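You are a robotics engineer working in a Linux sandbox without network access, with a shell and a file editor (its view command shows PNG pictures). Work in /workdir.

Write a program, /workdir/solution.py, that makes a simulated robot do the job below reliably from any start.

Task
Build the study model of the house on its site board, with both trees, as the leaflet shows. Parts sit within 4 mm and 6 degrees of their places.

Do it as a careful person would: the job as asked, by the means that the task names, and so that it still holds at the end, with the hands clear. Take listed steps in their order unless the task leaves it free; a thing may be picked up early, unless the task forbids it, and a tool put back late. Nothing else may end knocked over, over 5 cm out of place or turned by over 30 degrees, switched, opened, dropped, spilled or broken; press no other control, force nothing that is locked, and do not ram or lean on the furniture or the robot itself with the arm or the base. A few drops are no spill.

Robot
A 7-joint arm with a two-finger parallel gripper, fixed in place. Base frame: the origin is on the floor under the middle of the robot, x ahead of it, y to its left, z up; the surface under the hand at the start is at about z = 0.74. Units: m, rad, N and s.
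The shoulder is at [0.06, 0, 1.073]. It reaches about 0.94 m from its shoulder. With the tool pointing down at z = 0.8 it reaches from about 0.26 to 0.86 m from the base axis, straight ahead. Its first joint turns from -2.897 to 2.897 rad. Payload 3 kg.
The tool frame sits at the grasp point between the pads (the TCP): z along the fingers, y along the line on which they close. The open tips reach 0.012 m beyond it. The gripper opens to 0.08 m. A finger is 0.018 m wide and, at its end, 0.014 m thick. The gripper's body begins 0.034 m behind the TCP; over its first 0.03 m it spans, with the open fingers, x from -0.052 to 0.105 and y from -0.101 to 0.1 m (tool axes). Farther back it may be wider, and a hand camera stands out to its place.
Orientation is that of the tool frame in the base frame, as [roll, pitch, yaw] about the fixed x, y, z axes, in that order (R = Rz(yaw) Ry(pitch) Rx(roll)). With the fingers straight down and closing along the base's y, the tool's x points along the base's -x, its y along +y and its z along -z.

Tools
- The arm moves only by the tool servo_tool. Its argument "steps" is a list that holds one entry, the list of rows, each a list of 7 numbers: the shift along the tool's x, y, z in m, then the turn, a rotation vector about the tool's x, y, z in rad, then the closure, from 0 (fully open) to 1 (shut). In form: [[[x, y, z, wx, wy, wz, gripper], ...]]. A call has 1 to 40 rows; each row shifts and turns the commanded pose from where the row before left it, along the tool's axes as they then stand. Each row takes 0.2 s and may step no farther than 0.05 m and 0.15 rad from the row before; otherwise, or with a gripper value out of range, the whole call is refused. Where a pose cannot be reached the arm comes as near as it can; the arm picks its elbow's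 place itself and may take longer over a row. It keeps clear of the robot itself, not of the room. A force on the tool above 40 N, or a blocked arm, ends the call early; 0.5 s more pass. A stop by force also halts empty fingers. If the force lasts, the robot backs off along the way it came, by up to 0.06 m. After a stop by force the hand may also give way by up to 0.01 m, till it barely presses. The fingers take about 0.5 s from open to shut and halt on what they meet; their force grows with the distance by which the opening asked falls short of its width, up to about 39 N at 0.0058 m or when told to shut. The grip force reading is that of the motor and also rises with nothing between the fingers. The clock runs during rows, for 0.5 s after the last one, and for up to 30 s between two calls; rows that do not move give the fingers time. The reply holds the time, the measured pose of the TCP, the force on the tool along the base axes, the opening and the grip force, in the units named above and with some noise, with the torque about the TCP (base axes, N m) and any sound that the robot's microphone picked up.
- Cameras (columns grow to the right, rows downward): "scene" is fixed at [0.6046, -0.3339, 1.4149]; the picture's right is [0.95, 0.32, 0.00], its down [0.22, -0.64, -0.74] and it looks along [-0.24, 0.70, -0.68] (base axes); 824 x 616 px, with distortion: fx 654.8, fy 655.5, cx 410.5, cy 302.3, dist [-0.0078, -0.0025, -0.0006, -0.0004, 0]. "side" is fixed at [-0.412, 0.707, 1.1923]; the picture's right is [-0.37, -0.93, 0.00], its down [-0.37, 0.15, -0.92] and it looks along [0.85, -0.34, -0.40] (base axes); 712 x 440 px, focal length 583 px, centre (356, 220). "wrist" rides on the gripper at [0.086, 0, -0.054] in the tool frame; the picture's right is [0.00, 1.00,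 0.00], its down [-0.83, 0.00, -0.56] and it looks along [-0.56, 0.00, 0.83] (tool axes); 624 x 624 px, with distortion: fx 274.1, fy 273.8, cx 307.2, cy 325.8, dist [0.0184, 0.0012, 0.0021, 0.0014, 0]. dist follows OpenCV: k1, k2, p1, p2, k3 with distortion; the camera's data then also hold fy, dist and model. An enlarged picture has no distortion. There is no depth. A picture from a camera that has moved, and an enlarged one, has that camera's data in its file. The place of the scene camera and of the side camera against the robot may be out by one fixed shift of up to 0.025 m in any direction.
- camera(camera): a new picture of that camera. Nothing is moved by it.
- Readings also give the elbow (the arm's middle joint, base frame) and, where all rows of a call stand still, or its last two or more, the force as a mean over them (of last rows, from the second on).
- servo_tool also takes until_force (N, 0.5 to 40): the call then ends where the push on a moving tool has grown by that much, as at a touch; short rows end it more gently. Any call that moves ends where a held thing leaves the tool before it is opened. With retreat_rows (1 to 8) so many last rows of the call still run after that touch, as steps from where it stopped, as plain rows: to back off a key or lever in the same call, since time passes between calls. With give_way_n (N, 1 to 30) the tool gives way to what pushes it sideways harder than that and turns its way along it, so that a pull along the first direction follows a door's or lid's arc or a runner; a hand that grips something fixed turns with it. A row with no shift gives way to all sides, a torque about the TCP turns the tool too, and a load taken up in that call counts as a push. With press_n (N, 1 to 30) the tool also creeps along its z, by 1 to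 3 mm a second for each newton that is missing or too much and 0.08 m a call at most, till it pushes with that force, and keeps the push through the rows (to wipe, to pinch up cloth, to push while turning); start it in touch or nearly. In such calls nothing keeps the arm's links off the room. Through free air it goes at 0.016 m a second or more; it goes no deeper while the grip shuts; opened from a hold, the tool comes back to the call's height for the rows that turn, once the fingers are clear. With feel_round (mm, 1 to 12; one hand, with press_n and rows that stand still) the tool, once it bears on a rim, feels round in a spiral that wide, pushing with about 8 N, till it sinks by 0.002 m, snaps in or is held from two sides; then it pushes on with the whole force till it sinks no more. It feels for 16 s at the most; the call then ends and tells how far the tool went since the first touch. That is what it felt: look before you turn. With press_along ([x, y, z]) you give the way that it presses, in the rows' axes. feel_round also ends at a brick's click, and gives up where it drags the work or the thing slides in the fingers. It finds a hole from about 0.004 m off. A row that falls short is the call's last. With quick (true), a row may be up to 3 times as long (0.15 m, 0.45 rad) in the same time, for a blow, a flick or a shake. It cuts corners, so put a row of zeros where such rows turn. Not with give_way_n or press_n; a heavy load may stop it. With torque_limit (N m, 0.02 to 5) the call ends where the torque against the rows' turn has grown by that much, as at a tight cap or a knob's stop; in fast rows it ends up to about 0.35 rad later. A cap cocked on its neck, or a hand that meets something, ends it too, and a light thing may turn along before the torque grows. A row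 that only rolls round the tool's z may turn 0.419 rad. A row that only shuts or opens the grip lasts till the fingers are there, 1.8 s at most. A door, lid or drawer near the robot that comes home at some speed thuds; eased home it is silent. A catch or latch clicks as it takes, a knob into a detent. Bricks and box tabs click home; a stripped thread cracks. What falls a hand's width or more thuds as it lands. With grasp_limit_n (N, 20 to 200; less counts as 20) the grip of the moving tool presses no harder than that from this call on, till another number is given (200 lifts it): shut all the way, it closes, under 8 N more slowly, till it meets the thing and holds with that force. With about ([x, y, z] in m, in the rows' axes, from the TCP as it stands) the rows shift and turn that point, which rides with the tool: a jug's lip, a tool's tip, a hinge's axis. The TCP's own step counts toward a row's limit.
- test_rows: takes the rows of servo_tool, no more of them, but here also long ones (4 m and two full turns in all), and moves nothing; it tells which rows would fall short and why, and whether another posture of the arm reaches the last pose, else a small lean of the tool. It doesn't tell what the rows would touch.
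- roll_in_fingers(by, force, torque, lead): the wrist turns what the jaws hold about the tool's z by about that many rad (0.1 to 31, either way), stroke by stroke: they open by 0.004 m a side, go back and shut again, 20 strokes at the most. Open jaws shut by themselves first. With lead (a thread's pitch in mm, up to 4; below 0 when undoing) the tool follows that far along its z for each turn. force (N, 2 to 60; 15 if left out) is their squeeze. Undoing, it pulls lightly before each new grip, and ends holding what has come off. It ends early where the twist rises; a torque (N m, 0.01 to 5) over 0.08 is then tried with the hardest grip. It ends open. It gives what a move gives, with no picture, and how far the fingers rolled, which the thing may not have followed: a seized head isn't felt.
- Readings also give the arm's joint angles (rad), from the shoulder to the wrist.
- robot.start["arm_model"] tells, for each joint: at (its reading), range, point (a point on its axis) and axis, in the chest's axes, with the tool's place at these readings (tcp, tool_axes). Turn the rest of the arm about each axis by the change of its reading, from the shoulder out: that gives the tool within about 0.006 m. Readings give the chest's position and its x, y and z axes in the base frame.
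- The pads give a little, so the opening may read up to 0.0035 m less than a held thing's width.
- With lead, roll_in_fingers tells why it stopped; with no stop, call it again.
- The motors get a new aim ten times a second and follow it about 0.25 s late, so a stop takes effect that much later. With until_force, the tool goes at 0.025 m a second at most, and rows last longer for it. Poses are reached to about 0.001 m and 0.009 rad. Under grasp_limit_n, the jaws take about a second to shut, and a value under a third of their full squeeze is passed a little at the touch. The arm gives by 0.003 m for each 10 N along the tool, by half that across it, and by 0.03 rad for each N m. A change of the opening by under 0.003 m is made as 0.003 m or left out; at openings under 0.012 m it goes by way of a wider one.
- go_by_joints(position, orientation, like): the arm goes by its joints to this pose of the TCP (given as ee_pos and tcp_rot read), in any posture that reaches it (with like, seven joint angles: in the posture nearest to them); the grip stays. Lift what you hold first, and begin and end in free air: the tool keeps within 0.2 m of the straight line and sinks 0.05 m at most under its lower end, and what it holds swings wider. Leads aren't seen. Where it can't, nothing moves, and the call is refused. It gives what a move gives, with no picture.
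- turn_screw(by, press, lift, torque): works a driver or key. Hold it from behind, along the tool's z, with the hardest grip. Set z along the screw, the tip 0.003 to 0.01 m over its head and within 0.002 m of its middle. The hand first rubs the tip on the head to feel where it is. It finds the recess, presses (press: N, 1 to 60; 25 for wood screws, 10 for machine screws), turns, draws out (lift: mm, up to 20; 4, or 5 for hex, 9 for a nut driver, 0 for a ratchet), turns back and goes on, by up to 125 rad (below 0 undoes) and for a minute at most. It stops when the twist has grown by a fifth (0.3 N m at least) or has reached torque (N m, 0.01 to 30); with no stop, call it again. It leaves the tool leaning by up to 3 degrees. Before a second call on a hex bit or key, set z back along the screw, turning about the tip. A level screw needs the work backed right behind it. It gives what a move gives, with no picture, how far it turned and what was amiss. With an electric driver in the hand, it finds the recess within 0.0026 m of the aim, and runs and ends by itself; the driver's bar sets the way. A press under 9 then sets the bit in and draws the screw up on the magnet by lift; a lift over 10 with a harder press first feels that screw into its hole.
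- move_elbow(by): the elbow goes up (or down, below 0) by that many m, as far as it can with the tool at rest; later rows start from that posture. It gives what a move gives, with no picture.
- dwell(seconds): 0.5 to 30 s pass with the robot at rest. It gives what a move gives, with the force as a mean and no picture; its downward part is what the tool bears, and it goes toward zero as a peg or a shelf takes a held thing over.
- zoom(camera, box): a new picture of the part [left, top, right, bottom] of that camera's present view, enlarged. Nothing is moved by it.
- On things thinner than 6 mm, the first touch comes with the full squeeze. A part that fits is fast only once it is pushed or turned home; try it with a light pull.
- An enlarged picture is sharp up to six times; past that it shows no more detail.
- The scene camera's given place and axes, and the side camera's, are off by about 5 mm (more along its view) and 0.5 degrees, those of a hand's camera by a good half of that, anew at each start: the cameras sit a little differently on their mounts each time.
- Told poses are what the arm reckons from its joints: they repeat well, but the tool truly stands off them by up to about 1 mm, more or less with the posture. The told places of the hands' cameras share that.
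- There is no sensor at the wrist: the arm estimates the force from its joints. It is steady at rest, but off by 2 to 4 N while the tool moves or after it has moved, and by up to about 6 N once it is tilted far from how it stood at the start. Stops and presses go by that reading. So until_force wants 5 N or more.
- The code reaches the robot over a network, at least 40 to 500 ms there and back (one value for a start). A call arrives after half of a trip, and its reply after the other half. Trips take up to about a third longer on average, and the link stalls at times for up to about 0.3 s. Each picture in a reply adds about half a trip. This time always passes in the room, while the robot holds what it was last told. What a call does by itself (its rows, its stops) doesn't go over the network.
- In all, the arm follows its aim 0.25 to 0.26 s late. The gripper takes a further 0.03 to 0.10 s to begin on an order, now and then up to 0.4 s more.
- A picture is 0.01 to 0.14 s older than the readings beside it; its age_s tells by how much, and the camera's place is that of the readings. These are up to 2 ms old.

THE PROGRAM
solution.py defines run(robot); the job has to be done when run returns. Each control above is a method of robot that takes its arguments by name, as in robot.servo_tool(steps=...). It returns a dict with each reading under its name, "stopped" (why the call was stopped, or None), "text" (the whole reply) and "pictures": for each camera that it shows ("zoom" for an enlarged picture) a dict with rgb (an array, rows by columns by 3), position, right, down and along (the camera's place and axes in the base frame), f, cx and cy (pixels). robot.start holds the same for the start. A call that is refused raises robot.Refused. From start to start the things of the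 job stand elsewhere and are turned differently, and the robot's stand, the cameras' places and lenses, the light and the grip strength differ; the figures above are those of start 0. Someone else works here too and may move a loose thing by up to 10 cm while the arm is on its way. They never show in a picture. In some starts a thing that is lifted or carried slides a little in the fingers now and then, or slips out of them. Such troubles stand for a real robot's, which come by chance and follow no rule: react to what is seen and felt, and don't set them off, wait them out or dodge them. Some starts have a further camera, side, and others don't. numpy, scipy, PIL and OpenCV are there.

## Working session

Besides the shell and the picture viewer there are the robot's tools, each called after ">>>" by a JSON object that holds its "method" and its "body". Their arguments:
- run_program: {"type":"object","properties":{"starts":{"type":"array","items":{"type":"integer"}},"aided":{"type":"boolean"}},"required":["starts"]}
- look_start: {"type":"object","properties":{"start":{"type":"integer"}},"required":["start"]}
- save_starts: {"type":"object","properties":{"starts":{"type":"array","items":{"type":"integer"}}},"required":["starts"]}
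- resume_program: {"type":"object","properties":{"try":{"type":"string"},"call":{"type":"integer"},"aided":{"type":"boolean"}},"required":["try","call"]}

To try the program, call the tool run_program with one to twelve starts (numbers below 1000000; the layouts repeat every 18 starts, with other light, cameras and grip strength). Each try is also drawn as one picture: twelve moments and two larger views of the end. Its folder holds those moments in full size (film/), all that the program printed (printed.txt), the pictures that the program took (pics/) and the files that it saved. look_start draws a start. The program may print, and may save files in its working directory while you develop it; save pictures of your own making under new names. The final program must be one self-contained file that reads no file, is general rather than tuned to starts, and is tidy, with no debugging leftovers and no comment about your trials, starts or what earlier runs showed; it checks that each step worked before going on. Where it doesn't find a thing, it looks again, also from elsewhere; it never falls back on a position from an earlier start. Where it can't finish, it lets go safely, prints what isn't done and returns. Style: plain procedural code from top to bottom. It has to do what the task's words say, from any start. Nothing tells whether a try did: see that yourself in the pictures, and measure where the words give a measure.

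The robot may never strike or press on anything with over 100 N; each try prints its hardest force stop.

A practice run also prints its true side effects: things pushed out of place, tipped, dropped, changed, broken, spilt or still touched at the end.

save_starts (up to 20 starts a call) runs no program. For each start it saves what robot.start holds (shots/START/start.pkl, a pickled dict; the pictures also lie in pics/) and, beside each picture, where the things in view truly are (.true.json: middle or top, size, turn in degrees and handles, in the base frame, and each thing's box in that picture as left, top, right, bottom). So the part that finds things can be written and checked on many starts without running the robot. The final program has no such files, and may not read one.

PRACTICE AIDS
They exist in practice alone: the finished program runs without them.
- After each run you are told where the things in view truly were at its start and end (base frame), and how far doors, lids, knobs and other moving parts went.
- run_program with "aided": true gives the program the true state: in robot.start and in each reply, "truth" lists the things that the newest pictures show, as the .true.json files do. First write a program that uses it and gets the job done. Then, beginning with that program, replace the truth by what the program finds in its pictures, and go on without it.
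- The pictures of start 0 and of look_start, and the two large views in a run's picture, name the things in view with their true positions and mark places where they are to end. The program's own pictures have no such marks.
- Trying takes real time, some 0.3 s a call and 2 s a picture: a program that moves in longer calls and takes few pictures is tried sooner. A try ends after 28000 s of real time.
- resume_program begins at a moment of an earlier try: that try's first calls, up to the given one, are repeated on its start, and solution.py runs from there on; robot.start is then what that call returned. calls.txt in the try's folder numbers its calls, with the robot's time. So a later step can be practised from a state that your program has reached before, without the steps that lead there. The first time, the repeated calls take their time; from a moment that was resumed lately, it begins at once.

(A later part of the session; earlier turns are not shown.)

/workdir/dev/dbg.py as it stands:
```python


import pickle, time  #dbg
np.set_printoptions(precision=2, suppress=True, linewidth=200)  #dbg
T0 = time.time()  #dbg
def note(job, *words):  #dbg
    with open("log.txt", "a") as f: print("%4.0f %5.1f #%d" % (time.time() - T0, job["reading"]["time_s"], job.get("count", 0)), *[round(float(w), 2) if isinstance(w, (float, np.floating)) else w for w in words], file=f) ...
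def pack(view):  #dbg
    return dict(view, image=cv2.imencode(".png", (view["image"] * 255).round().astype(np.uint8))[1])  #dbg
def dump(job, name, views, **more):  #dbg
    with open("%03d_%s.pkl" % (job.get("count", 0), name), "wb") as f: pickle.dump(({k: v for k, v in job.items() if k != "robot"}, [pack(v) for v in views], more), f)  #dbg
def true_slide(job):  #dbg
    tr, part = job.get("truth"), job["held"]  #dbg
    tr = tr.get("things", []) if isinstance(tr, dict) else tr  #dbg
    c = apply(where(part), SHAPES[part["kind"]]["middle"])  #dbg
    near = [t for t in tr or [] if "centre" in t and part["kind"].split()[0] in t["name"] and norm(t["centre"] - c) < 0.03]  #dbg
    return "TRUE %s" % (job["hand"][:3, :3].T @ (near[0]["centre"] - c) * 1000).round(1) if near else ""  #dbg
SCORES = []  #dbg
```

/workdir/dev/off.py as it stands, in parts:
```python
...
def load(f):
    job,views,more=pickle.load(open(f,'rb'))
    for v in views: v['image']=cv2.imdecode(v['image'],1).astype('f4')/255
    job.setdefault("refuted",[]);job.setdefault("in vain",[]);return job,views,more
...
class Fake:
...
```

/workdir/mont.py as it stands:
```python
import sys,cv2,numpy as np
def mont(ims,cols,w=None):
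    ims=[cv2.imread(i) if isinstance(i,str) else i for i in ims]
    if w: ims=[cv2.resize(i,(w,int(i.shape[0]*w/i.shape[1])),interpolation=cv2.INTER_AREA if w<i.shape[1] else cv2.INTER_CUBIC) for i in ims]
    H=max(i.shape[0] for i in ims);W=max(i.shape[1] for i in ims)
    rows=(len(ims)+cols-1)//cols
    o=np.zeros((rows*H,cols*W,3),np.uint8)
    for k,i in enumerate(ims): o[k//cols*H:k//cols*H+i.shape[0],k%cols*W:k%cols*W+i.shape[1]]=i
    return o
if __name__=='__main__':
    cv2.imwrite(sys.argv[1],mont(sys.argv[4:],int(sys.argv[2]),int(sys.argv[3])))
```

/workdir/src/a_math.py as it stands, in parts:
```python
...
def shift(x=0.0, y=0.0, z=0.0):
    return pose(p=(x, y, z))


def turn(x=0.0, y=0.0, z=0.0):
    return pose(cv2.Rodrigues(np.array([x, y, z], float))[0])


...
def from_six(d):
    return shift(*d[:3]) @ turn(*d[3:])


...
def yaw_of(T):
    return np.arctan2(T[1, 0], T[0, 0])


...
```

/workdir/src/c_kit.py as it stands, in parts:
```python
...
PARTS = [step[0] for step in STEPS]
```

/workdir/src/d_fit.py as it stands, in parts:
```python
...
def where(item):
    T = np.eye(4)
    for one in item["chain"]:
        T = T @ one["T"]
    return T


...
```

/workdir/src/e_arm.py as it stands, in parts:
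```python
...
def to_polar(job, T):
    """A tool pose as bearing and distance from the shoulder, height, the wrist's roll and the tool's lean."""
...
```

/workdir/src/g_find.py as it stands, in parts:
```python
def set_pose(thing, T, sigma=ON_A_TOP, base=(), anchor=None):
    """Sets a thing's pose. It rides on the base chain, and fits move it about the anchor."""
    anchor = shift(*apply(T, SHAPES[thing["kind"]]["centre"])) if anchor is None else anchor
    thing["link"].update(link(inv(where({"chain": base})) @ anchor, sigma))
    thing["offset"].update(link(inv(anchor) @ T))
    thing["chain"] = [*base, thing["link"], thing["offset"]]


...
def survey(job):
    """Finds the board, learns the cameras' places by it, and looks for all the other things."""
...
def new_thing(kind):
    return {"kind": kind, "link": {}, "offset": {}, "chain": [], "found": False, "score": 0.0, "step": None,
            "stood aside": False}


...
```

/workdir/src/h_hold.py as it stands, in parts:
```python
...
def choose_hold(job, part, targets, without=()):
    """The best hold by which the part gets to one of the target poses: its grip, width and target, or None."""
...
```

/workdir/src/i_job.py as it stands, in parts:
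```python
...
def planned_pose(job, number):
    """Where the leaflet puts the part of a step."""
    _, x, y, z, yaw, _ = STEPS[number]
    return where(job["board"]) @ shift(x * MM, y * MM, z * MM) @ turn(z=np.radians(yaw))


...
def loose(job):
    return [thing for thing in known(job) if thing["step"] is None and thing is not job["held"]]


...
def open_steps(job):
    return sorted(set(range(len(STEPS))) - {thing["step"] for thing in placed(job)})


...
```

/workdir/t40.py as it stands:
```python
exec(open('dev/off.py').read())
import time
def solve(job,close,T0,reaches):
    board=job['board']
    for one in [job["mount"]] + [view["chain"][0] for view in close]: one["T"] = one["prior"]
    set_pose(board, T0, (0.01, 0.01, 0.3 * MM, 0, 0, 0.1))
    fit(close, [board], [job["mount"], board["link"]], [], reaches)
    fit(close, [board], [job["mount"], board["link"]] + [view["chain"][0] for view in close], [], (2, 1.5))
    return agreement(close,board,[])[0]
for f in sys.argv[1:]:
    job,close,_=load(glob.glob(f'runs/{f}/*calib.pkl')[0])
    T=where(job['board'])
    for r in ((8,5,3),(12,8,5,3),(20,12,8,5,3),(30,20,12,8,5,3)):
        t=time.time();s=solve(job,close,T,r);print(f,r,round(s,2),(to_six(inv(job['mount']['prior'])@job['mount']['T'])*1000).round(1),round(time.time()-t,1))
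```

```bash
cd /workdir; cat > t41.py <<'E'
exec(open('t40.py').read().split("for f in")[0])
rng=np.random.default_rng(int(sys.argv[1]))
fs=sorted(glob.glob('runs/04*/*calib.pkl')+glob.glob('runs/036*/*calib.pkl'))[int(sys.argv[1])::2]
R=((8,5,3),(20,12,8,5,3),(30,20,12,8,5,3),(45,30,20,12,8,5,3))
out=[]
for f in fs:
    job,close,_=load(f);T=where(job['board'])
    if '86' in f: solve(job,close,T,R[1]);T=where(job['board'])
    true=job['mount']['T'].copy()
    for k in range(3):
        e=rng.normal(0,1,6)*[.005,.005,.006,.009,.009,.009]
        job['mount']['prior']=true@from_six(e)
        H=close[0]['chain'][0]['prior']
        T1=H@job['mount']['prior']@inv(H@true)@T
        T1=shift(*T1[:2,3],.74)@turn(z=yaw_of(T1))
        out.append([solve(job,close,T1,r) for r in R])
print((np.array(out)>.85).mean(0),len(out))
E
python3 t41.py 0 & python3 t41.py 1; wait
```

```text
[0.53 0.87 0.93 0.97] 30
[0.33 0.9  0.97 1.  ] 30
```

```bash
cd /workdir; ./lg 041_start84 | grep -n "" | sed -n '/=== step 15/,$p' | head -60 | cut -c1-230; python3 -c "
exec(open('dev/off.py').read())
job,V,m=load(sorted(glob.glob('runs/041_start84/*survey.pkl'))[0])
for t in job['things']: print(t['kind'],(where(t)[:3,3]*1000).round(0),to_polar(job,where(t))[:2].round(2),round(t['score'],2))
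"; ls runs/041_start84 | grep -v pkl
```

```text
238:#212 === step 15 tree 1
239:#212 hold tree 12 11 3.3 at [-1.49 -1.49 63.08] w 36.0 pick [0.86 -0.5 -0. -0.39] put [0.64 -1.09 -0. -0.39]
240:#215 follow tree 0.98 [0.6 -0.26 0.43 -1.99 -1.66 -2.16]
241:#215 closed 33.8 37.0 [-0.4, -1.3, -0.3] [-0.28 0.29 0.9 -1.51 3.46 -0.76]
242:#218 grip [0.98 0.98 0.52..] [0.2 -0.49 0.18 -3.49 0.66 5.64] best [0.09 0.26 1.87] 
243:#218 hold tree 1 20 1.62 at [-1.43 -0.71 62.64] w 36.0 pick [0.64 1.12 0. -0.39] put [0.64 -1.88 0.01 -0.39]
244:#219 grip [0.98 0.98 0.98] [0.07 -0.53 0.31 -4.52 1.39 0.63] best [0.24 0.23 -4.13] 
245:#220 grip [0.95 0.95 0.95] [0.07 -0.51 0.27 -5.28 1.48 1.76] best [0.28 0.17 -3.36] 
246:#222 gauge [-0.07 -0.09 14.61 -2.09 1.41 1.32] board [-0.23 -0.55 2.06] [0.96 0.95 0.92 0.97 0.96 0.96]
247:#222 settle 0 [0.06 -0.09 0.02]
248:#222 lower 14.61 left 0.13 4.0:0.1,-0.3,3.3 F2 6.1:0.1,-0.3,5.6 F2 8.2:0.2,0.0,8.1 F2 10.3:-0.3,-0.1,10.6 F2 12.4:-0.2,-0.2,12.7 F2 14.5:-0.1,-0.3,14.1 F1 16.6:-0.2,-0.3,14.5 F6
249:#224 confirm 15 0.96 rival 0.96 0.5 [-0.03 0.25 -0.17]
250:#226 confirm 15 0.97 rival 0.97 0.6 [0.01 0.25 -0.34]
251:#226 === step 16 tree 1
252:#226 NO HOLD tree (24, 496) 496 0
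253:#226 NO HOLD tree (288, 496) 496 0
254:#226 hold tree 200 1 1.95 at [-0.62 -0.36 63.45] w 36.0 pick [0.72 -3.04 0. 0.13] put [0.64 -2.15 -0. 0.13]
255:#226 hold roof 1 1 1.29 at [-0.13 0. 18.3 ] w 56.0 pick [0.63 1.49 0. -0. ] put [0.64 1.52 -0. -0. ]
256:#226 ASIDE roof
257:#229 follow roof 0.99 [0.07 0.44 0.08 -1.04 -0.94 -0.87]
258:#229 closed 55.5 36.5 [-1.1, -0.5, 2.1] [0.03 -0.65 -0.32 -0.63 2.94 -4.01]
259:#229 hold roof 1 26 0.1 at [-0.16 0. 18.61] w 56.0 pick [0.63 1.49 0. 0. ] put [0.66 -2.33 0. 0. ]
260:#230 grip [0.98 0.98 0.98] [0.29 -0.38 0.02 -0.7 -3.8 4.04] best [0.29 0.01 -4.94] 
261:#230 lower 4.15 left -0.15 4.0:0.0,-0.2,3.9 F1 5.1:-0.1,-0.3,4.3 F3 6.2:-0.3,-0.3,4.3 F5
262:#231 follow roof 0.92 [0.28 -0.37 -0.06 -0.99 0.54 0.37]
263:#231 === step 14 roof 2
264:#231 hold roof 1 1 1.29 at [-0.13 0. 18.3 ] w 56.0 pick [0.66 -2.33 0. 0. ] put [0.63 1.49 0. -0. ]
265:#234 follow roof 0.93 [-0.29 -0.47 0.51 0.17 0.09 -0.37]
266:#234 closed 55.5 35.8 [-0.2, 0.2, -0.5] [0.21 0.19 -0.44 2.77 -0.63 -1.4 ]
267:#234 hold roof 1 2 0.16 at [-0.34 0. 18.73] w 56.0 pick [0.66 -2.33 0. 0. ] put [0.63 -1.65 -0. -0. ]
268:#235 grip [0.95 0.95 0.95] [0.03 -0.41 0.13 -3.05 -1.09 4.14] best [0.02 0.14 -1.65] 
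269:#236 grip [0.95 0.95 0.95] [0.1 -0.43 -0.01 -0.76 1.41 2.31] best [0.1 0.01 2.16] 
270:#238 gauge [-0.24 0.99 15.86 -2.56 -1.82 1.25] board [0.63 0.21 -0.59] [0.94 0.94 0.96 0.95 0.98 0.96]
271:#238 settle 7 [-0.06 -0.05 0.08]
272:#238 lower 15.41 left -0.09 4.0:0.1,-0.3,3.9 F-0 6.2:0.1,-0.2,5.7 F-0 8.5:0.0,-0.3,7.9 F0 10.7:0.0,-0.1,10.1 F1 12.9:0.1,-0.2,12.5 F2 15.2:0.0,-0.2,15.0 F2 17.4:-0.2,-0.3,15.5 F4
273:#240 confirm 14 0.91 rival 0.94 0.7 [0.36 1.16 0.69]
274:#242 confirm 14 0.97 rival 0.98 0.5 [0.48 1.16 1.34]
275:#242 === step 16 tree 2
276:#242 NO HOLD tree (24, 496) 496 0
277:#242 NO HOLD tree (288, 496) 496 0
278:#242 hold tree 200 1 1.95 at [-0.62 -0.36 63.45] w 36.0 pick [0.72 -3.04 0. 0.13] put [0.64 -2.15 -0. 0.13]
279:#242 hold roof 1 1 1.29 at [-0.13 0. 18.3 ] w 56.0 pick [0.63 1.49 0. -0. ] put [0.64 1.52 -0. -0. ]
280:#242 ASIDE roof
281:#245 follow roof 0.99 [0.29 -0.22 -0.02 -0.51 -1.24 0.64]
282:#245 closed 55.5 36.4 [-0.6, -0.9, 1.6] [-0.23 -0.48 -0.61 -4.1 3.25 -0.86]
283:#245 hold roof 1 26 0.11 at [0.1 -0. 18.91] w 56.0 pick [0.63 1.49 -0. 0. ] put [0.66 -2.33 0. 0. ]
284:#246 grip [0.98 0.98 0.98] [0.17 -0.35 -0. 2.27 -2.45 -1.92] best [0.18 -0.02 -3.33] 
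285:#246 lower 4.78 left 0.68 4.0:-1.0,-0.3,4.1 F1
286:#247 follow roof 0.94 [-0.85 0.32 -0.07 -0.29 0.49 -0.54]
287:#247 === step 14 roof 3
288:#247 hold roof 1 1 1.29 at [-0.13 0. 18.3 ] w 56.0 pick [0.66 -2.33 0. 0. ] put [0.63 1.49 0. -0. ]
289:#249 board review 0.75 [2.48 -1.15 -0. -0. 0. -3.86]
290:#250 follow roof 0.95 [0.15 0.09 0.01 -0.01 0.4 0.07]
291:#250 closed 55.5 37.0 [-1.2, -1.1, 0.9] [-0.61 0.65 -0.55 1.29 -1.89 3.13]
292:#250 hold roof 1 2 0.16 at [0.48 0. 18.84] w 56.0 pick [0.65 -2.32 -0. -0. ] put [0.63 -1.65 -0. -0. ]
293:#251 grip [0.96 0.96 0.96] [-0.27 -0.43 0.04 -0.46 -2.03 -0.64] best [-0.27 0.04 -3.17] 
294:#252 grip [0.95 0.96 0.96] [-0.24 -0.43 -0.07 1.21 0.22 -2.73] best [-0.27 0.03 -3.77] 
295:#254 gauge [-2.86 1.52 15.99 1.29 1.13 -8.3 ] board [-0.34 1.81 5.04] [0.79 0.97 0.96 0.97 0.96 0.96]
296:#255 grip [0.96 0.96 0.96] [-0.22 -0.42 0.06 -1.77 -2.63 -0.95] best [-0.21 0.11 -3.96] 
297:#257 gauge [-0.26 0.23 15.76 1.95 1.65 -0.07] board [-0.31 0.35 0.08] [0.96 0.97 0.97 0.95 0.98 0.97]
site board [527. 357. 740.] [0.65 0.59] 0.97
leaflet [0. 0. 0.] [3.14 0.06] 0.0
wall rack [0. 0. 0.] [3.14 0.06] 0.0
column rack [0. 0. 0.] [3.14 0.06] 0.0
blue wall [0. 0. 0.] [3.14 0.06] 0.0
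red wall [0. 0. 0.] [3.14 0.06] 0.0
window wall [0. 0. 0.] [3.14 0.06] 0.0
column [0. 0. 0.] [3.14 0.06] 0.0
column [0. 0. 0.] [3.14 0.06] 0.0
column [0. 0. 0.] [3.14 0.06] 0.0
column [0. 0. 0.] [3.14 0.06] 0.0
staircase [0. 0. 0.] [3.14 0.06] 0.0
long slab [0. 0. 0.] [3.14 0.06] 0.0
terrace slab [0. 0. 0.] [3.14 0.06] 0.0
notched wall [0. 0. 0.] [3.14 0.06] 0.0
notched wall [0. 0. 0.] [3.14 0.06] 0.0
beam [0. 0. 0.] [3.14 0.06] 0.0
beam [0. 0. 0.] [3.14 0.06] 0.0
roof [0. 0. 0.] [3.14 0.06] 0.0
tree [0. 0. 0.] [3.14 0.06] 0.0
tree [0. 0. 0.] [3.14 0.06] 0.0
calls.txt
film
film.png
log.txt
pics
printed.txt
solution.py
```

```bash
cd /workdir; python3 -c "
exec(open('dev/off.py').read())
for f in ('021','229'):
  job,V,m=load(sorted(x for x in glob.glob('runs/041_start84/*ready.pkl') if x.split('/')[-1]>=f)[0])
  for t in job['things']:
    if t['kind'] in ('tree','site board','leaflet','wall rack','column rack','roof'): print(t['kind'],(where(t)[:3,3]*1000).round(0),to_polar(job,where(t))[:2].round(2),round(t['score'],2),t['step'],((inv(where(job['board']))@where(t))[:3,3]*1000).round(0))
"; ls runs/041_start84/film; grep -n -i "tree" runs/041_start84/log.txt | head -12 | cut -c1-200
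```

```text
site board [527. 357. 740.] [0.65 0.59] 0.97 None [0. 0. 0.]
leaflet [ 733.  617. 1000.] [0.74 0.91] 0.64 None [-37. 330. 260.]
wall rack [368. 567. 740.] [1.07 0.65] 0.91 None [-261.   37.   -0.]
column rack [746. 244. 740.] [0.34 0.73] 0.81 None [235.  75.   0.]
roof [642.  10. 740.] [0.02 0.58] 0.85 None [ 326. -165.   -0.]
tree [847. 350. 740.] [0.42 0.86] 0.96 None [232. 221.  -0.]
tree [586. 495. 740.] [0.76 0.72] 0.89 None [-55. 139.  -0.]
site board [527. 357. 740.] [0.65 0.59] 0.97 None [-0.  0.  0.]
leaflet [736. 623. 995.] [0.74 0.92] 0.64 None [-38. 336. 255.]
wall rack [368. 567. 740.] [1.07 0.65] 0.91 None [-261.   37.   -0.]
column rack [746. 244. 740.] [0.34 0.73] 0.81 None [236.  75.   0.]
roof [536. 409. 865.] [0.71 0.63] 0.85 None [-30.  43. 125.]
tree [628. 299. 748.] [0.48 0.64] 0.96 15 [113.  30.   8.]
tree [586. 495. 740.] [0.76 0.72] 0.89 None [-55. 139.   0.]
00_0s.png
01_82s.png
02_137s.png
03_269s.png
04_416s.png
05_643s.png
06_882s.png
07_1092s.png
08_1349s.png
09_1843s.png
10_2266s.png
11_2722s.png
23: 201  42.6 #17 fit tree [0.5, 0.44, 0.16] [0.96 0.  ] [846.93 349.98 740.01] up [-0.  0.  1.]
24: 217  42.6 #17 fit tree [0.44, 0.16, 0.15] [0.89 0.  ] [585.64 494.76 740.01] up [0. 0. 1.]
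238:1279 889.6 #212 === step 15 tree 1
239:1281 892.0 #212 hold tree 12 11 3.3 at [-1.49 -1.49 63.08] w 36.0 pick [ 0.86 -0.5  -0.   -0.39] put [ 0.64 -1.09 -0.   -0.39]
240:1287 900.5 #215 follow tree 0.98 [ 0.6  -0.26  0.43 -1.99 -1.66 -2.16]
243:1306 913.3 #218 hold tree 1 20 1.62 at [-1.43 -0.71 62.64] w 36.0 pick [ 0.64  1.12  0.   -0.39] put [ 0.64 -1.88  0.01 -0.39]
251:1343 941.5 #226 === step 16 tree 1
252:1346 943.7 #226 NO HOLD tree (24, 496) 496 0
253:1350 943.7 #226 NO HOLD tree (288, 496) 496 0
254:1354 943.7 #226 hold tree 200 1 1.95 at [-0.62 -0.36 63.45] w 36.0 pick [ 0.72 -3.04  0.    0.13] put [ 0.64 -2.15 -0.    0.13]
275:1464 1043.4 #242 === step 16 tree 2
276:1470 1046.0 #242 NO HOLD tree (24, 496) 496 0
```

View /workdir/runs/041_start84/film.png

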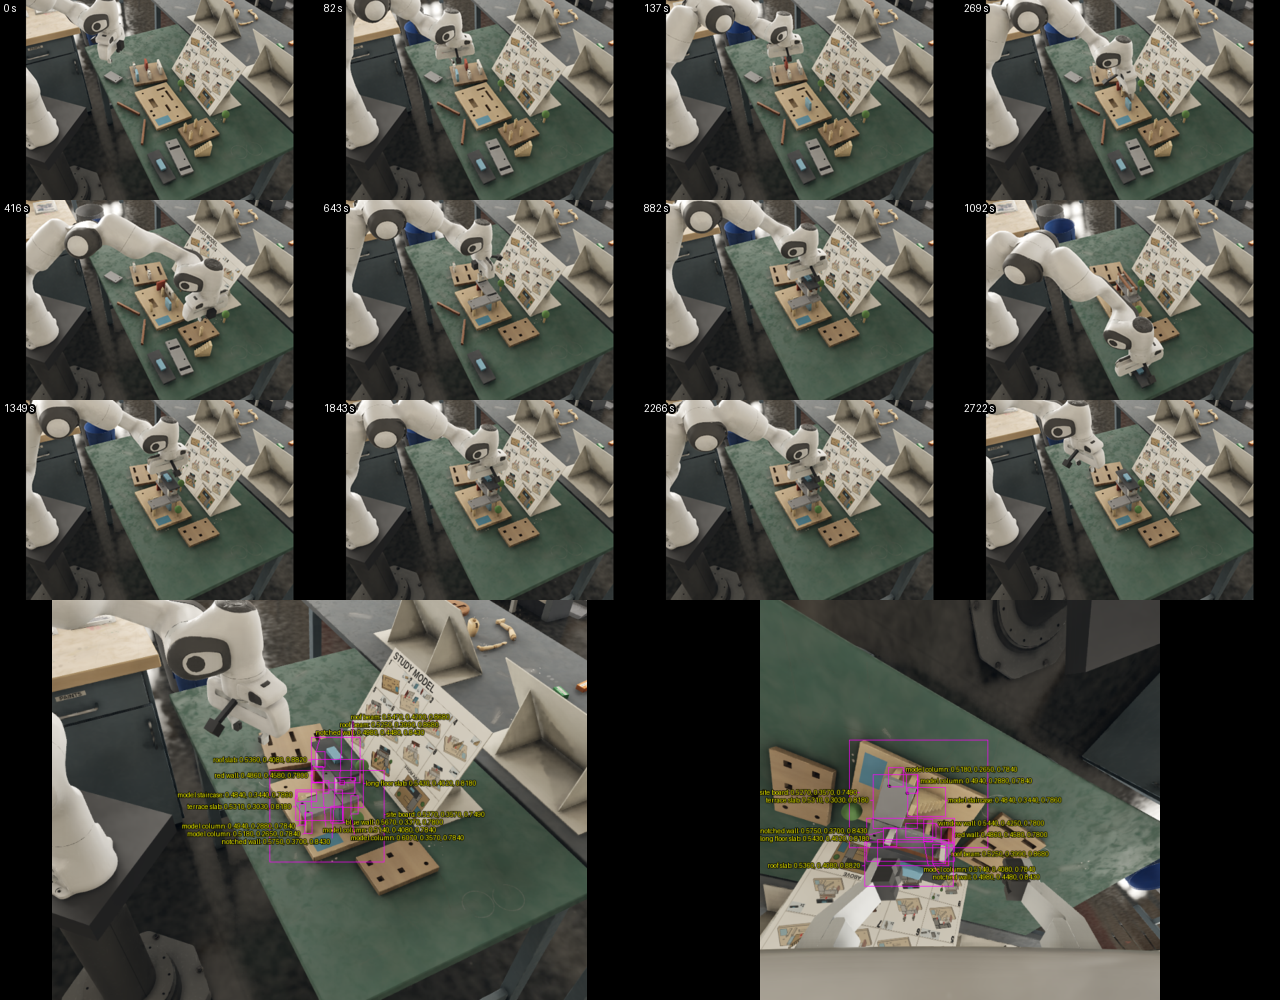

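```bash
cd /workdir; grep -A3 "step 16" runs/036_start48/log.txt | cut -c1-200; grep "fit leaflet" runs/036_start48/log.txt runs/041_*/log.txt | cut -c1-200 | sort -u -k1,1; cat src/e_arm.py
```

```text
2040 2007.1 #403 === step 16 tree 1
2040 2007.1 #403 hold tree 12 1 5.46 at [-4.6   1.23 60.75] w 36.0 pick [ 0.7  -2.43 -0.08 -0.31] put [ 0.52 -2.29 -0.    1.05]
2042 2007.1 #403 hold tree 12 1 5.46 at [-4.6   1.23 60.75] w 36.0 pick [ 0.7  -2.43 -0.08 -0.31] put [ 0.64 -2.94 -0.    1.05]
2042 2007.1 #403 ASIDE tree
--
2084 2051.3 #411 === step 16 tree 2
2085 2053.0 #411 hold tree 1 1 0.0 at [-0.   0.  63.5] w 36.0 pick [ 0.64  1.51 -0.   -0.  ] put [ 0.52 -1.51 -0.   -0.  ]
2089 2057.8 #413 follow column rack 0.61 [-2.25 -1.53  0.03  1.11 -0.62 -5.84]
2090 2059.8 #414 follow tree 0.98 [-0.74 -0.33 -0.27 -3.27  1.43  0.66]
runs/036_start48/log.txt:  52  41.6 #17 fit leaflet [0.45, 0.4, 0.38] [0.74 0.74 0.7 ] [629.28 515.48 742.03] up [0.   0.87 0.49]
runs/041_start76/log.txt:  69  44.0 #17 fit leaflet [0.48, 0.42, 0.39] [0.69 0.69 0.69] [530.13 749.18 999.91] up [ 0.   -0.87  0.49]
runs/041_start77/log.txt:  75  38.3 #17 fit leaflet [0.48, 0.42, 0.39] [0.76 0.76 0.76] [825.36   9.03 999.92] up [ 0.   -0.87  0.49]
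runs/041_start78/log.txt:  52  35.5 #17 fit leaflet [0.42, 0.37, 0.37] [0.67 0.67 0.67] [668.67 656.26 999.88] up [ 0.   -0.87  0.49]
runs/041_start79/log.txt:  76  41.1 #17 fit leaflet [0.46, 0.38, 0.38] [0.73 0.69 0.69] [567.08 502.75 742.01] up [0.   0.87 0.49]
runs/041_start80/log.txt:  73  40.3 #17 fit leaflet [0.48, 0.4, 0.37] [0.78 0.78 0.77] [771.47 582.85 999.87] up [-0.   -0.87  0.49]
runs/041_start81/log.txt:  70  40.5 #17 fit leaflet [0.43, 0.38, 0.35] [0.74 0.74 0.74] [614.39 531.93 742.  ] up [-0.    0.87  0.49]
runs/041_start82/log.txt:  78  45.2 #17 fit leaflet [0.5, 0.4, 0.4] [0.73 0.73 0.73] [767.52 575.26 999.89] up [ 0.   -0.87  0.49]
runs/041_start83/log.txt:  74  42.6 #17 fit leaflet [0.44, 0.39, 0.39] [0.75 0.75 0.73] [696.84 743.84 999.87] up [ 0.   -0.87  0.49]
runs/041_start84/log.txt:  64  42.6 #17 fit leaflet [0.49, 0.43, 0.4] [0.63 0.63 0.63] [733.27 616.65 999.89] up [ 0.   -0.87  0.49]
runs/041_start85/log.txt:  63  40.9 #17 fit leaflet [0.43, 0.37, 0.36] [0.72 0.72 0.72] [681.2  580.64 999.91] up [ 0.   -0.87  0.49]
runs/041_start86/log.txt:  72  39.6 #17 fit leaflet [0.43, 0.41, 0.4] [0.73 0.73 0.73] [530.53 615.33 741.93] up [0.   0.87 0.49]
runs/041_start87/log.txt:  63  43.6 #17 fit leaflet [0.42, 0.4, 0.38] [0.72 0.72 0.72] [403.71 703.06 742.03] up [-0.    0.87  0.49]


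# ---------------------------------------------------------------- moving the arm

def solid(boxes):
    """A bare shape, good for hiding things and for keeping clear of them."""
    boxes = np.reshape(boxes, (-1, 2, 3))
    low, high = boxes[:, 0].min(0), boxes[:, 1].max(0)
    corners = np.array([corner for box in boxes for corner in itertools.product(*box.T)])
    return {"boxes": boxes, "cuts": (), "rods": (), "balls": (), "corners": corners,
            "bounds": np.array([low, high]), "middle": (low + high) / 2, "radius": norm(high - low) / 2}


@functools.lru_cache(maxsize=None)
def hand_shape(opening):
    """The gripper's body, the box and the camera on it, the wrist and both fingers, in the tool frame."""
    half = opening / 2 / MM
    boxes = [(-18, -104, -41, 18, 104, -34), (-34, -104, -112, 34, 104, -40), (-54, -25, -103, -30, 25, -48),
             (30, -22, -132, 113, 22, -35), (-60, -102, -330, 60, 60, -110)]
    for width, thickness, low, high in ((9, 14, -8, 12), (10, 18, -15, -8), (11, 22, -22, -15), (11, 28, -34, -22)):
        boxes += [(-width, half, low, width, half + thickness, high), (-width, -half - thickness, low, width, -half, high)]
    return solid(np.array(boxes) * MM)


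def robot_solids(job):
    """The hand and the arm as they stand, as far as they may hide things."""
    joints = [job["shoulder"] - 0.35 * UP, job["shoulder"], np.array(job["reading"]["elbow"]),
              apply(job["hand"], -0.21 * UP)]
    solids = [(hand_shape(round(job["reading"]["opening"], 3)), job["hand"], 1 * MM)]
    for start, end in zip(joints, joints[1:]):
        along = unit(end - start)
        side = unit(np.cross(along, [0.01, 0.02, 1.0]))
        limb = solid([-0.085, -0.085, -0.05, 0.085, 0.085, norm(end - start)])
        solids.append((limb, pose(np.c_[side, np.cross(along, side), along], start), 1 * MM))
    return solids


def let_go(job):
    """Ends the record that a part is held. It counts as not found, last seen where the hand had it."""
    part, job["held"] = job["held"], None
    part["found"] = False
    set_pose(part, where(part))


def take_reading(job, reply, free_air=True):
    """Takes in a reply. Rows count from the commanded pose, which is never told: a filter keeps track of it."""
    hand = pose(Rotation.from_euler("xyz", reply["tcp_rot"]).as_matrix(), reply["ee_pos"])
    job.update(reading=reply, hand=hand, hand_link=link(hand, HAND_SIGMA))
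    scatter = np.diag([0.4 * MM] * 3 + [0.003] * 3) ** 2
    miss = np.r_[hand[:3, 3] - job["aim"][:3, 3], rotvec(hand @ inv(job["aim"]))]
    if reply["stopped"] or (free_air and (norm(miss[:3]) > 4 * MM or norm(miss[3:]) > 0.03)):
        job.update(aim=hand, aim_doubt=4 * scatter)
    elif free_air:
        gain = job["aim_doubt"] @ inv(job["aim_doubt"] + scatter)
        step = gain @ miss
        job["aim"] = pose(turn(*step[3:])[:3, :3] @ job["aim"][:3, :3], job["aim"][:3, 3] + step[:3])
        job["aim_doubt"] = job["aim_doubt"] - gain @ job["aim_doubt"] + 0.002 * scatter
    if reply["stopped"]: note(job, "STOP", reply["stopped"], reply["ee_pos"], reply["contact_force"], reply["opening"])  #dbg
    part = job["held"]
    if part:
        part["chain"][0] = job["hand_link"]
        if abs(reply["opening"] - part["width"] + 1 * MM) > 4.5 * MM:
            let_go(job)
        require(part["found"], f"the {part['kind']} slipped out of the fingers")
    require(not reply["stopped"], f"the arm was stopped ({reply['stopped']})")


def rows_through(job, poses, stride=None):
    """The rows that lead through the poses; with a stride, they are cut short enough to be run."""
    rows, last = [], job["aim"]
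    for T in poses:
        step = to_six(inv(last) @ T)
        count = 1 + int(max(norm(step[:3]) / stride, norm(step[3:]) / 0.145)) if stride else 1
        between = [from_six(step * k / count) for k in range(count + 1)]
        rows += [to_six(inv(a) @ b).tolist() + [job["closure"]] for a, b in zip(between, between[1:])]
        last = T
    return rows


def move(job, poses, stride=0.048, free_air=True, **options):
    """Moves the tool through the poses."""
    rows = rows_through(job, poses, stride)
    lever = np.eye(6)
    lever[:3, 3:] = np.cross(poses[-1][:3, 3] - job["aim"][:3, 3], np.eye(3))
    for first in range(0, len(rows), 40):
        reply = job["robot"].servo_tool(steps=[rows[first:first + 40]], **options)
        if reply["stopped"]:
            break
    job.update(aim=poses[-1], aim_doubt=lever @ job["aim_doubt"] @ lever.T)
    take_reading(job, reply, free_air)
    require(not free_air or norm(job["hand"][:3, 3] - poses[-1][:3, 3]) < 5 * MM, "the arm fell short")


def set_fingers(job, *openings):
    """Takes the fingers through the openings."""
    rows = [[0.0] * 6 + [float(np.clip(1 - opening / WIDEST, 0, 1))] for opening in openings]
    job["closure"] = rows[-1][6]
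    take_reading(job, job["robot"].servo_tool(steps=[rows]), free_air=False)


def in_reach(job, poses):
    try:
        reply = job["robot"].test_rows(steps=[rows_through(job, poses)])
    except job["robot"].Refused:
        note(job, "test refused")  #dbg
        return False
    if reply.get("would fall short"): note(job, "short:", len(poses), reply["would fall short"][:200])  #dbg
    return not reply.get("would fall short")


def to_polar(job, T):
    """A tool pose as bearing and distance from the shoulder, height, the wrist's roll and the tool's lean."""
    offset = T[..., :2, 3] - job["shoulder"][:2]
    bearing = np.arctan2(offset[..., 1], offset[..., 0])
    heading = np.arctan2(-T[..., 1, 0] - T[..., 0, 1], T[..., 1, 1] - T[..., 0, 0])
    roll = wrap(bearing - heading - job["rolls"].mean()) + job["rolls"].mean()
    lean = np.arccos(np.clip(-T[..., 2, 2], -1, 1)) / np.maximum(np.hypot(T[..., 2, 0], T[..., 2, 1]), 1e-6)
    return np.stack([bearing, norm(offset, axis=-1), T[..., 2, 3], roll, -lean * T[..., 2, 1], lean * T[..., 2, 0]], -1)


def from_polar(job, bearing, distance, height, roll, lean_x=0.0, lean_y=0.0):
    return (shift(*job["shoulder"][:2]) @ turn(z=bearing) @ shift(distance, 0, height)
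            @ turn(z=-roll) @ turn(y=PI) @ turn(lean_x, lean_y))


def obstacles(job, without=()):
    """Points on all that the hand must not meet."""
    clouds = [apply(where(thing), SHAPES[thing["kind"]]["points"]) for thing in job["things"]
              if thing["chain"] and not any(thing is other for other in without)]
    clouds += [camera["T"][:3, 3] + 0.05 * ring(8) + z * UP for camera in job["fixed"].values() for z in (-0.04, 0.04)]
    return np.vstack(clouds)


def gap(points, shape, T, most=0.03):
    """The room between the points and a bare shape, up to the given most."""
    local = apply(inv(T), points)
    for axis in (2, 0, 1):
        local = local[np.abs(local[:, axis] - shape["middle"][axis]) < np.ptp(shape["bounds"][:, axis]) / 2 + most]
    for low, high in shape["boxes"]:
        beyond = np.maximum(np.maximum(low - local, local - high), 0)
        most = min(most, np.sqrt(np.einsum("ij,ij->i", beyond, beyond).min(initial=1)))
    return most


def route(job, start, goal, points=None, bodies=()):
    """The way up, round the shoulder at the lowest clear height, and down. Bodies are (shape, pose in the hand)."""
    a, b = to_polar(job, start), to_polar(job, goal)
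    length = norm(start[:2, 3] - goal[:2, 3])
    share = np.linspace(0, 1, 4 + 3 * int(max(length / 0.09, norm(a[3:] - b[3:]) / 0.56)))
    way = a + share[:, None] * (b - a)
    pull = np.clip(np.minimum(share, 1 - share) * length / 0.2, 0, 1)
    way[:, 1] += pull * (np.clip(way[:, 1], 0.36, 0.6) - way[:, 1])
    way[:, 2] = max(a[2], b[2])
    for place in way:
        while place[2] < job["table"] + 0.4 and any(
                gap(points, shape, from_polar(job, *place) @ T, 0.02) < 0.019 for shape, T in bodies):
            way[:, 2] += 0.01
    across = [from_polar(job, *place) for place in way[::3]]
    return across[:1] + across + across[-1:] + [goal]


def moving_bodies(job):
    bodies = [(hand_shape(WIDEST), np.eye(4))]
    if job["held"]:
        bodies.append((solid(SHAPES[job["held"]["kind"]]["bounds"]), inv(job["hand"]) @ where(job["held"])))
    return bodies + [(hand_shape(0.03), np.eye(4)), (hand_shape(0.0), np.eye(4))]


def travel(job, goal):
    """Takes the hand to a pose in free air. Tells whether the arm can go that way."""
    way = route(job, job["aim"], goal, obstacles(job, [job["held"]]), moving_bodies(job))
    if not in_reach(job, way):
        return False
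    move(job, way)
    return True


def raised(job, tool):
    """The tool pose straight above this one in which the hand and what it holds clear the loose parts."""
    lowest = min(apply(tool @ T, shape["corners"])[:, 2].min() for shape, T in moving_bodies(job))
    return shift(z=max(job["table"] + 0.1 - lowest, 0.04)) @ tool


def rise(job):
    """Takes the hand straight up, clear of what stands near it."""
    goal = raised(job, shift(z=job["table"] - job["aim"][2, 3]) @ job["aim"])
    goal[2, 3] = max(goal[2, 3], job["aim"][2, 3])
    points = obstacles(job, [job["held"]])
    while goal[2, 3] < job["table"] + 0.25 and any(
            gap(points, shape, goal @ T) < 0.02 for shape, T in moving_bodies(job)):
        goal[2, 3] += 0.01
    if goal[2, 3] > job["aim"][2, 3] + 2 * MM:
        move(job, [goal], 0.02)


def stand_back(job):
    """Takes the empty hand high over the near side of the table, with the elbow straight above the arm."""
    bearing = to_polar(job, where(job["board"]))[0]
    home = from_polar(job, bearing, 0.42, job["table"] + 0.3, -0.6)
    travel(job, home)
    angles = list(job["reading"]["joint angles"])
    angles[0], angles[2], angles[4], angles[6] = bearing, 0.0, 0.0, -0.6
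    orientation = Rotation.from_matrix(home[:3, :3]).as_euler("xyz")
    reply = job["robot"].go_by_joints(position=home[:3, 3].tolist(), orientation=orientation.tolist(), like=angles)
    note(job, "HOME", np.array(job["reading"]["joint angles"]), np.array(reply["joint angles"]))  #dbg
    job.update(aim=home, aim_doubt=np.eye(6))
    take_reading(job, reply)


def wound_up(job):
    """Tells whether the elbow has drifted to one side."""
    sideways = wrap(to_polar(job, job["hand"])[0] - to_polar(job, where(job["board"]))[0])
    return abs(job["reading"]["joint angles"][2]) > 0.55 + 0.5 * abs(sideways)
```

```bash
cd /workdir; sed -n 140,300p src/f_see.py; sed -n 1,40p src/a_math.py
```

```text
def backdrop(job, view):
    """For each pixel: how far the known things account for it, and the height below which they may hide a thing."""
    accounted, heights = np.zeros((2, *view["size"]), np.float32)
    for thing in known(job):
        for colour, lumps in SHAPES[thing["kind"]]["lumps"].items():
            mask = silhouette(view, [apply(where(thing), lump) for lump in lumps])
            match = likeness(view, view["image"][mask], list(COLOURS).index(colour))
            accounted[mask] = np.maximum(accounted[mask], match)
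            heights[mask] = np.maximum(heights[mask], (match > 0.5) * around(thing, 0)[:, 2].max())
    if "covered" not in view:
        rows, columns = np.mgrid[2:view["size"][0]:4, 2:view["size"][1]:4]
        rays = np.c_[(np.c_[columns.ravel(), rows.ravel()] - view["centre"]) / view["f"], np.ones(rows.size)]
        robot = hidden(where(view)[:3, 3], apply(where(view), 2 * rays), view["robot"]).reshape(rows.shape)
        view["covered"] = cv2.resize(robot.astype(np.float32), view["size"][::-1]) > 0.3
        view["strange"] = strange_edges(job, view)
        view["table"] = likeness(view, view["image"], TABLE)
    return accounted * (1 - view["strange"]), heights + np.float32(9) * view["covered"]


def probes(shape, step):
    """Points just inside and just outside of a shape, with their colours and their weights in a search."""
    edges = shape["edges"][shape["edges"][:, 12] > 0]
    round_skin = shape["skin"][np.abs(shape["skin"][:, 3:6]).max(1) < 0.99]
    outer = np.vstack([np.c_[edges[:, :3] + step * (edges[:, 6:9] + edges[:, 9:12]), edges[:, 13]],
                       np.c_[round_skin[:, :3] + 1.4 * step * round_skin[:, 3:6], round_skin[:, 6]]])
    outer = outer[~inside(shape, outer[:, :3], step / 2)]
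    inner = np.c_[shape["skin"][:, :3] - 1.5 * MM * shape["skin"][:, 3:6], shape["skin"][:, 6]]
    shares = {colour: np.sqrt(np.mean(inner[:, 3] == colour)) for colour in np.unique(inner[:, 3])}
    rows = []
    for colour, share in shares.items():
        for points, sign in ((inner, 1), (outer, -1)):
            chosen = np.random.default_rng(0).permutation(points[points[:, 3] == colour])[:int(110 * share) + 4]
            rows += [np.r_[row, sign * share / sum(shares.values()) / len(chosen)] for row in chosen]
    return np.array(rows)


def evidence(view, accounted, heights, colour):
    """For each pixel: how much it speaks for the colour, how much it has to say, and above which height."""
    own = likeness(view, view["image"], colour) * (1 - accounted)
    weight = np.minimum(own + view["table"] + 0.25 + 0.5 * accounted, 1)
    return np.dstack([cv2.blur(np.dstack([weight * own, weight]), (3, 3)), heights])


def top_grid(job, cell):
    """The corner of a grid over the table, and a mask of its cells that lie on the top."""
    corner = job["top"].min(0) - 0.1
    mask = np.zeros(((job["top"].max(0) + 0.1 - corner) / cell).astype(int), np.uint8)
    return corner, cv2.fillConvexPoly(mask, ((job["top"] - corner) / cell)[:, ::-1].astype(np.int32), 1)


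def level_map(views, evidences, corner, cell, size, height):
    """How far the views agree on a colour in each cell of a level grid."""
    plane = np.array([[0, cell, corner[0]], [cell, 0, corner[1]], [0, 0, height], [0, 0, 1]])
    total = np.zeros((*size, 2), np.float32)
    for view, image in zip(views, evidences):
        lens = np.array([[view["f"], 0, view["centre"][0]], [0, view["f"], view["centre"][1]], [0, 0, 1]])
        votes = cv2.warpPerspective(image, lens @ inv(where(view))[:3] @ plane, size[::-1],
                                    flags=cv2.WARP_INVERSE_MAP | cv2.INTER_LINEAR)
        total += votes[..., :2] * (votes[..., 2:] < height)
    return ((total[..., 0] + 0.1) / (total[..., 1] + 0.3)) ** 2


def find_top(job, views):
    """Learns the outline of the table's top."""
    cell = 5 * MM
    corner, mask = top_grid(job, cell)
    evidences = [evidence(view, *backdrop(job, view), TABLE) for view in views]
    green = level_map(views, evidences, corner, cell, mask.shape, job["table"]) > 0.5
    green = cv2.morphologyEx(green.astype(np.uint8), cv2.MORPH_OPEN, np.ones((7, 7), np.uint8))
    if green.sum() * cell ** 2 > 0.2:
        job["top"] = cv2.convexHull(np.argwhere(green).astype(np.int32))[:, 0] * cell + corner


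def search(job, kind, views, stances, count):
    """The likeliest poses of a thing, by where the views agree on its colours.

    A stance is a pose over the table and the angle by which that may be turned about the vertical.
    """
    shape = SHAPES[kind]
    cell = float(np.clip(np.median(np.ptp(shape["bounds"], axis=0)) / 22, 3.5 * MM, 10 * MM))
    corner, top = top_grid(job, cell)
    rows = probes(shape, 1.3 * cell)
    colours = rows[:, 3].astype(int)
    evidences = {colour: [evidence(view, *backdrop(job, view), colour) for view in views] for colour in set(colours)}

    @functools.lru_cache(maxsize=None)
    def layer(colour, level):
        return level_map(views, evidences[colour], corner, cell, top.shape, job["table"] + level * cell)

    results = []
    for rest, sweep in stances:
        centre = apply(rest, shape["centre"])
        rest = shift(-centre[0], -centre[1]) @ rest
        points = apply(rest, rows[:, :3]) / cell
        stack = [layer(colour, round(level)).ravel() for colour, level in zip(colours, points[:, 2])]
        presence = np.max([layer(colour, round(centre[2] / cell)) for colour in evidences], axis=0)
        seeds = np.flatnonzero(cv2.dilate(presence, np.ones((7, 7), np.uint8)) * top > 0.3)
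        places = np.c_[np.unravel_index(seeds, top.shape)] * cell + corner
        for yaw in spaced(0, sweep, 1.3 / norm(points[:, :2], axis=1).max()) if len(seeds) else ():
            offsets = apply(turn(z=yaw), points)[:, :2].round().astype(int) @ [top.shape[1], 1]
            score = sum(weight * one.take(seeds + offset, mode="clip")
                        for one, offset, weight in zip(stack, offsets, rows[:, 4].tolist()))
            for _ in range(3):
                best = score.argmax()
                results.append((score[best], shift(*places[best], job["table"]) @ turn(z=yaw) @ rest))
                score[np.abs(places - places[best]).max(1) < 0.03] = -1
    return best_few(kind, results, count, 4 * cell)


def search_freely(job, kind, views, middle, radius):
    """The likeliest poses of a thing that may lie any way round near a place: a swarm of guesses climbs the evidence."""
    shape, cell, random = SHAPES[kind], 3 * MM, np.random.default_rng(0)
    corner, size = np.r_[middle[:2] - radius, job["table"] - 2 * cell], (int(2 * radius / cell),) * 2
    rows = probes(shape, 1.5 * cell)
    colours, layers = np.unique(rows[:, 3].astype(int), return_inverse=True)
    grid = []
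    for colour in colours:
        evidences = [evidence(view, *backdrop(job, view), colour) for view in views]
        grid.append(np.dstack([level_map(views, evidences, corner, cell, size, corner[2] + k * cell) * (k > 1)
                               for k in range(60)]))
    grid = np.array(grid)
    chances = grid.max(0).astype(float).ravel() ** 4
    places = np.c_[np.unravel_index(random.choice(len(chances), 1500, p=chances / chances.sum()), grid.shape[1:])] * 1.0
    turns, scores = Rotation.random(1500, 0).as_matrix(), np.full(1500, -1.0)
    for spread in np.geomspace(0.5, 0.03, 90):
        new_turns = Rotation.from_rotvec(random.normal(0, spread, (1500, 3))).as_matrix() @ turns
        new_places = places + random.normal(0, 0.5 * spread * shape["radius"] / cell, (1500, 3))
        cells = (new_turns @ (rows[:, :3] - shape["centre"]).T / cell + new_places[..., None]).round().astype(int)
        new_scores = grid.take(np.ravel_multi_index((layers, *cells.transpose(1, 0, 2)), grid.shape, "clip")) @ rows[:, 4]
        better = new_scores > scores
        turns[better], places[better], scores[better] = new_turns[better], new_places[better], new_scores[better]
    poses = [pose(R, corner + place * cell) @ shift(*-shape["centre"]) for R, place in zip(turns, places)]
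    return best_few(kind, zip(scores, poses), 8, 3 * cell)


def best_few(kind, results, count, distance):
    """Of pairs of a score and a pose, the best poses that lie well apart."""
    chosen = []
    for score, T in sorted(results, key=lambda result: -result[0]):
        if score > 0.08 and len(chosen) < count and all(apart(kind, T, other) > distance for other in chosen):
            chosen.append(T)
            SCORES.append(round(float(score), 2))  #dbg
    return chosen


def twins(kind, T):
    """The poses in which a thing looks just as it does in this one."""
    count = SHAPES[kind]["symmetry"]
    return [T @ turn(z=2 * PI * k / count) for k in range(count)]


def apart(kind, T, other):
    """How far a thing's corners lie from each other in two poses, at the most."""
    corners = solid(SHAPES[kind]["bounds"])["corners"]
    return min(norm(apply(twin, corners) - apply(other, corners), axis=1).max() for twin in twins(kind, T))
"""Builds the study model of the house on its site board, in the order of the leaflet."""
import functools
import itertools

import cv2
import numpy as np
from numpy.linalg import inv, norm
from scipy.spatial import ConvexHull, KDTree
from scipy.spatial.transform import Rotation

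MM = 0.001
PI = np.pi
UP = np.array([0.0, 0.0, 1.0])
OVAL = np.array([1.0, 1.0, 1.1])
TABLE_HEIGHT = 0.74
WIDEST = 0.08
HAND_SIGMA = (0.4 * MM, 0.4 * MM, 0.4 * MM, 0.001, 0.001, 0.001)
ON_A_TOP = (10 * MM, 10 * MM, 0, 0, 0, 0.15)
NEAR_A_TOP = (10 * MM, 10 * MM, 1 * MM, 0.005, 0.005, 0.05)
ANYHOW = (5 * MM, 5 * MM, 5 * MM, 0.15, 0.15, 0.15)
FIRMLY_HELD = (1 * MM, 0.5 * MM, 0.5 * MM, 0.01, 0.005, 0.02)
LOOSELY_HELD = (4 * MM, 0.5 * MM, 4 * MM, 0.03, 0.15, 0.03)
SURE = 0.66
PLAY = 7 * MM
HOVER = 15 * MM
STROKE = 45 * MM
PAD_AREA = 216
POOR_HOLD = 5.0


def require(condition, trouble):
    """Breaks off the present action unless the condition holds. The job then goes on from what is known."""
    if not condition:
        raise RuntimeError(trouble)


def best_of(results):
    """Of results that each begin with a score, the one with the highest."""
    return max(results, key=lambda result: result[0])
```

```bash
cd /workdir; cp -r src src_bak7; ls runs | tr '\n' ' '; cat > t42.py <<'E'
exec(open('dev/off.py').read())
import time
def note(*a): pass
seen=set()
for d in sorted(glob.glob('runs/*'))[::-1]:
    s=int(d.split('start')[1]);fs=sorted(glob.glob(d+'/*ready.pkl'))
    if s%18 in seen or not fs or int(os.path.basename(fs[0])[:3])>40 or s==86: continue
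    seen.add(s%18)
    job,V,m=load(fs[0]);job['robot']=Fake(0)
    out=[];t0=time.time()
    for part in loose(job):
        if part['kind'] not in PARTS: continue
        last=max(n for n in open_steps(job) if PARTS[n]==part['kind'])
        gh=[]
        for n in open_steps(job):
            if n<last: g=new_thing(PARTS[n]);set_pose(g,planned_pose(job,n));gh.append(g)
        lo=[t for t in loose(job) if t['kind'] in PARTS]
        a,b=(choose_hold(j,part,[where(part)],lo) for j in (job,dict(job,things=job['things']+gh)))
        a,b=(x['cost'] if x else 999 for x in (a,b))
        if b>a+.3 or b>4: out.append('%s %.1f>%.1f'%(part['kind'],a,b))
    print(s%18,d,out,round(time.time()-t0))
E
python3 t42.py
```

```text
002_start1 003_start0 004_start0 005_start0 006_start0 007_start1 008_start1 009_start0 010_start0 011_start0 012_start2 012_start5 013_start0 013_start1 013_start10 013_start13 013_start15 013_start17 013_start3 013_start4 013_start7 013_start8 015_start10 015_start17 016_start10 017_start10 018_start10 019_start10 020_start10 021_start0 021_start10 022_start0 022_start10 022_start13 022_start17 022_start5 022_start8 023_start0 023_start10 023_start11 023_start16 023_start2 023_start4 024_start2 024_start4 025_start2 026_start39 026_start41 026_start42 026_start43 026_start44 026_start45 027_start44 028_start45 029_start42 030_start42 032_start36 032_start38 032_start40 032_start41 032_start46 032_start47 034_start41 035_start41 036_start37 036_start42 036_start48 036_start49 036_start50 036_start51 036_start52 036_start53 038_start50 039_start49 040_start42 041_start76 041_start77 041_start78 041_start79 041_start80 041_start81 041_start82 041_start83 041_start84 041_start85 041_start86 041_start87 15 runs/041_start87 ['notched wall 0.1>0.5'] 8
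13 runs/041_start85 [] 1
12 runs/041_start84 ['notched wall 0.0>0.4', 'tree 4.1>4.1', 'tree 0.0>999.0'] 3
11 runs/041_start83 ['window wall 4.5>4.5'] 1
10 runs/041_start82 [] 1
9 runs/041_start81 ['beam 0.0>1.3', 'beam 0.0>0.8'] 1
8 runs/041_start80 [] 1
7 runs/041_start79 ['staircase 8.3>8.3'] 1
6 runs/041_start78 ['beam 0.0>0.8'] 1
5 runs/041_start77 ['beam 0.0>0.5'] 1
4 runs/041_start76 ['window wall 8.0>8.0'] 1
17 runs/036_start53 [] 1
16 runs/036_start52 ['beam 0.0>1.4'] 1
14 runs/036_start50 ['beam 0.0>0.8', 'beam 0.0>0.5', 'tree 0.0>0.8'] 1
1 runs/036_start37 [] 1
2 runs/032_start38 ['staircase 8.7>8.7', 'beam 0.0>0.4'] 1
0 runs/032_start36 ['beam 0.0>1.5'] 1
3 runs/026_start39 ['beam 0.3>1.6'] 1
```

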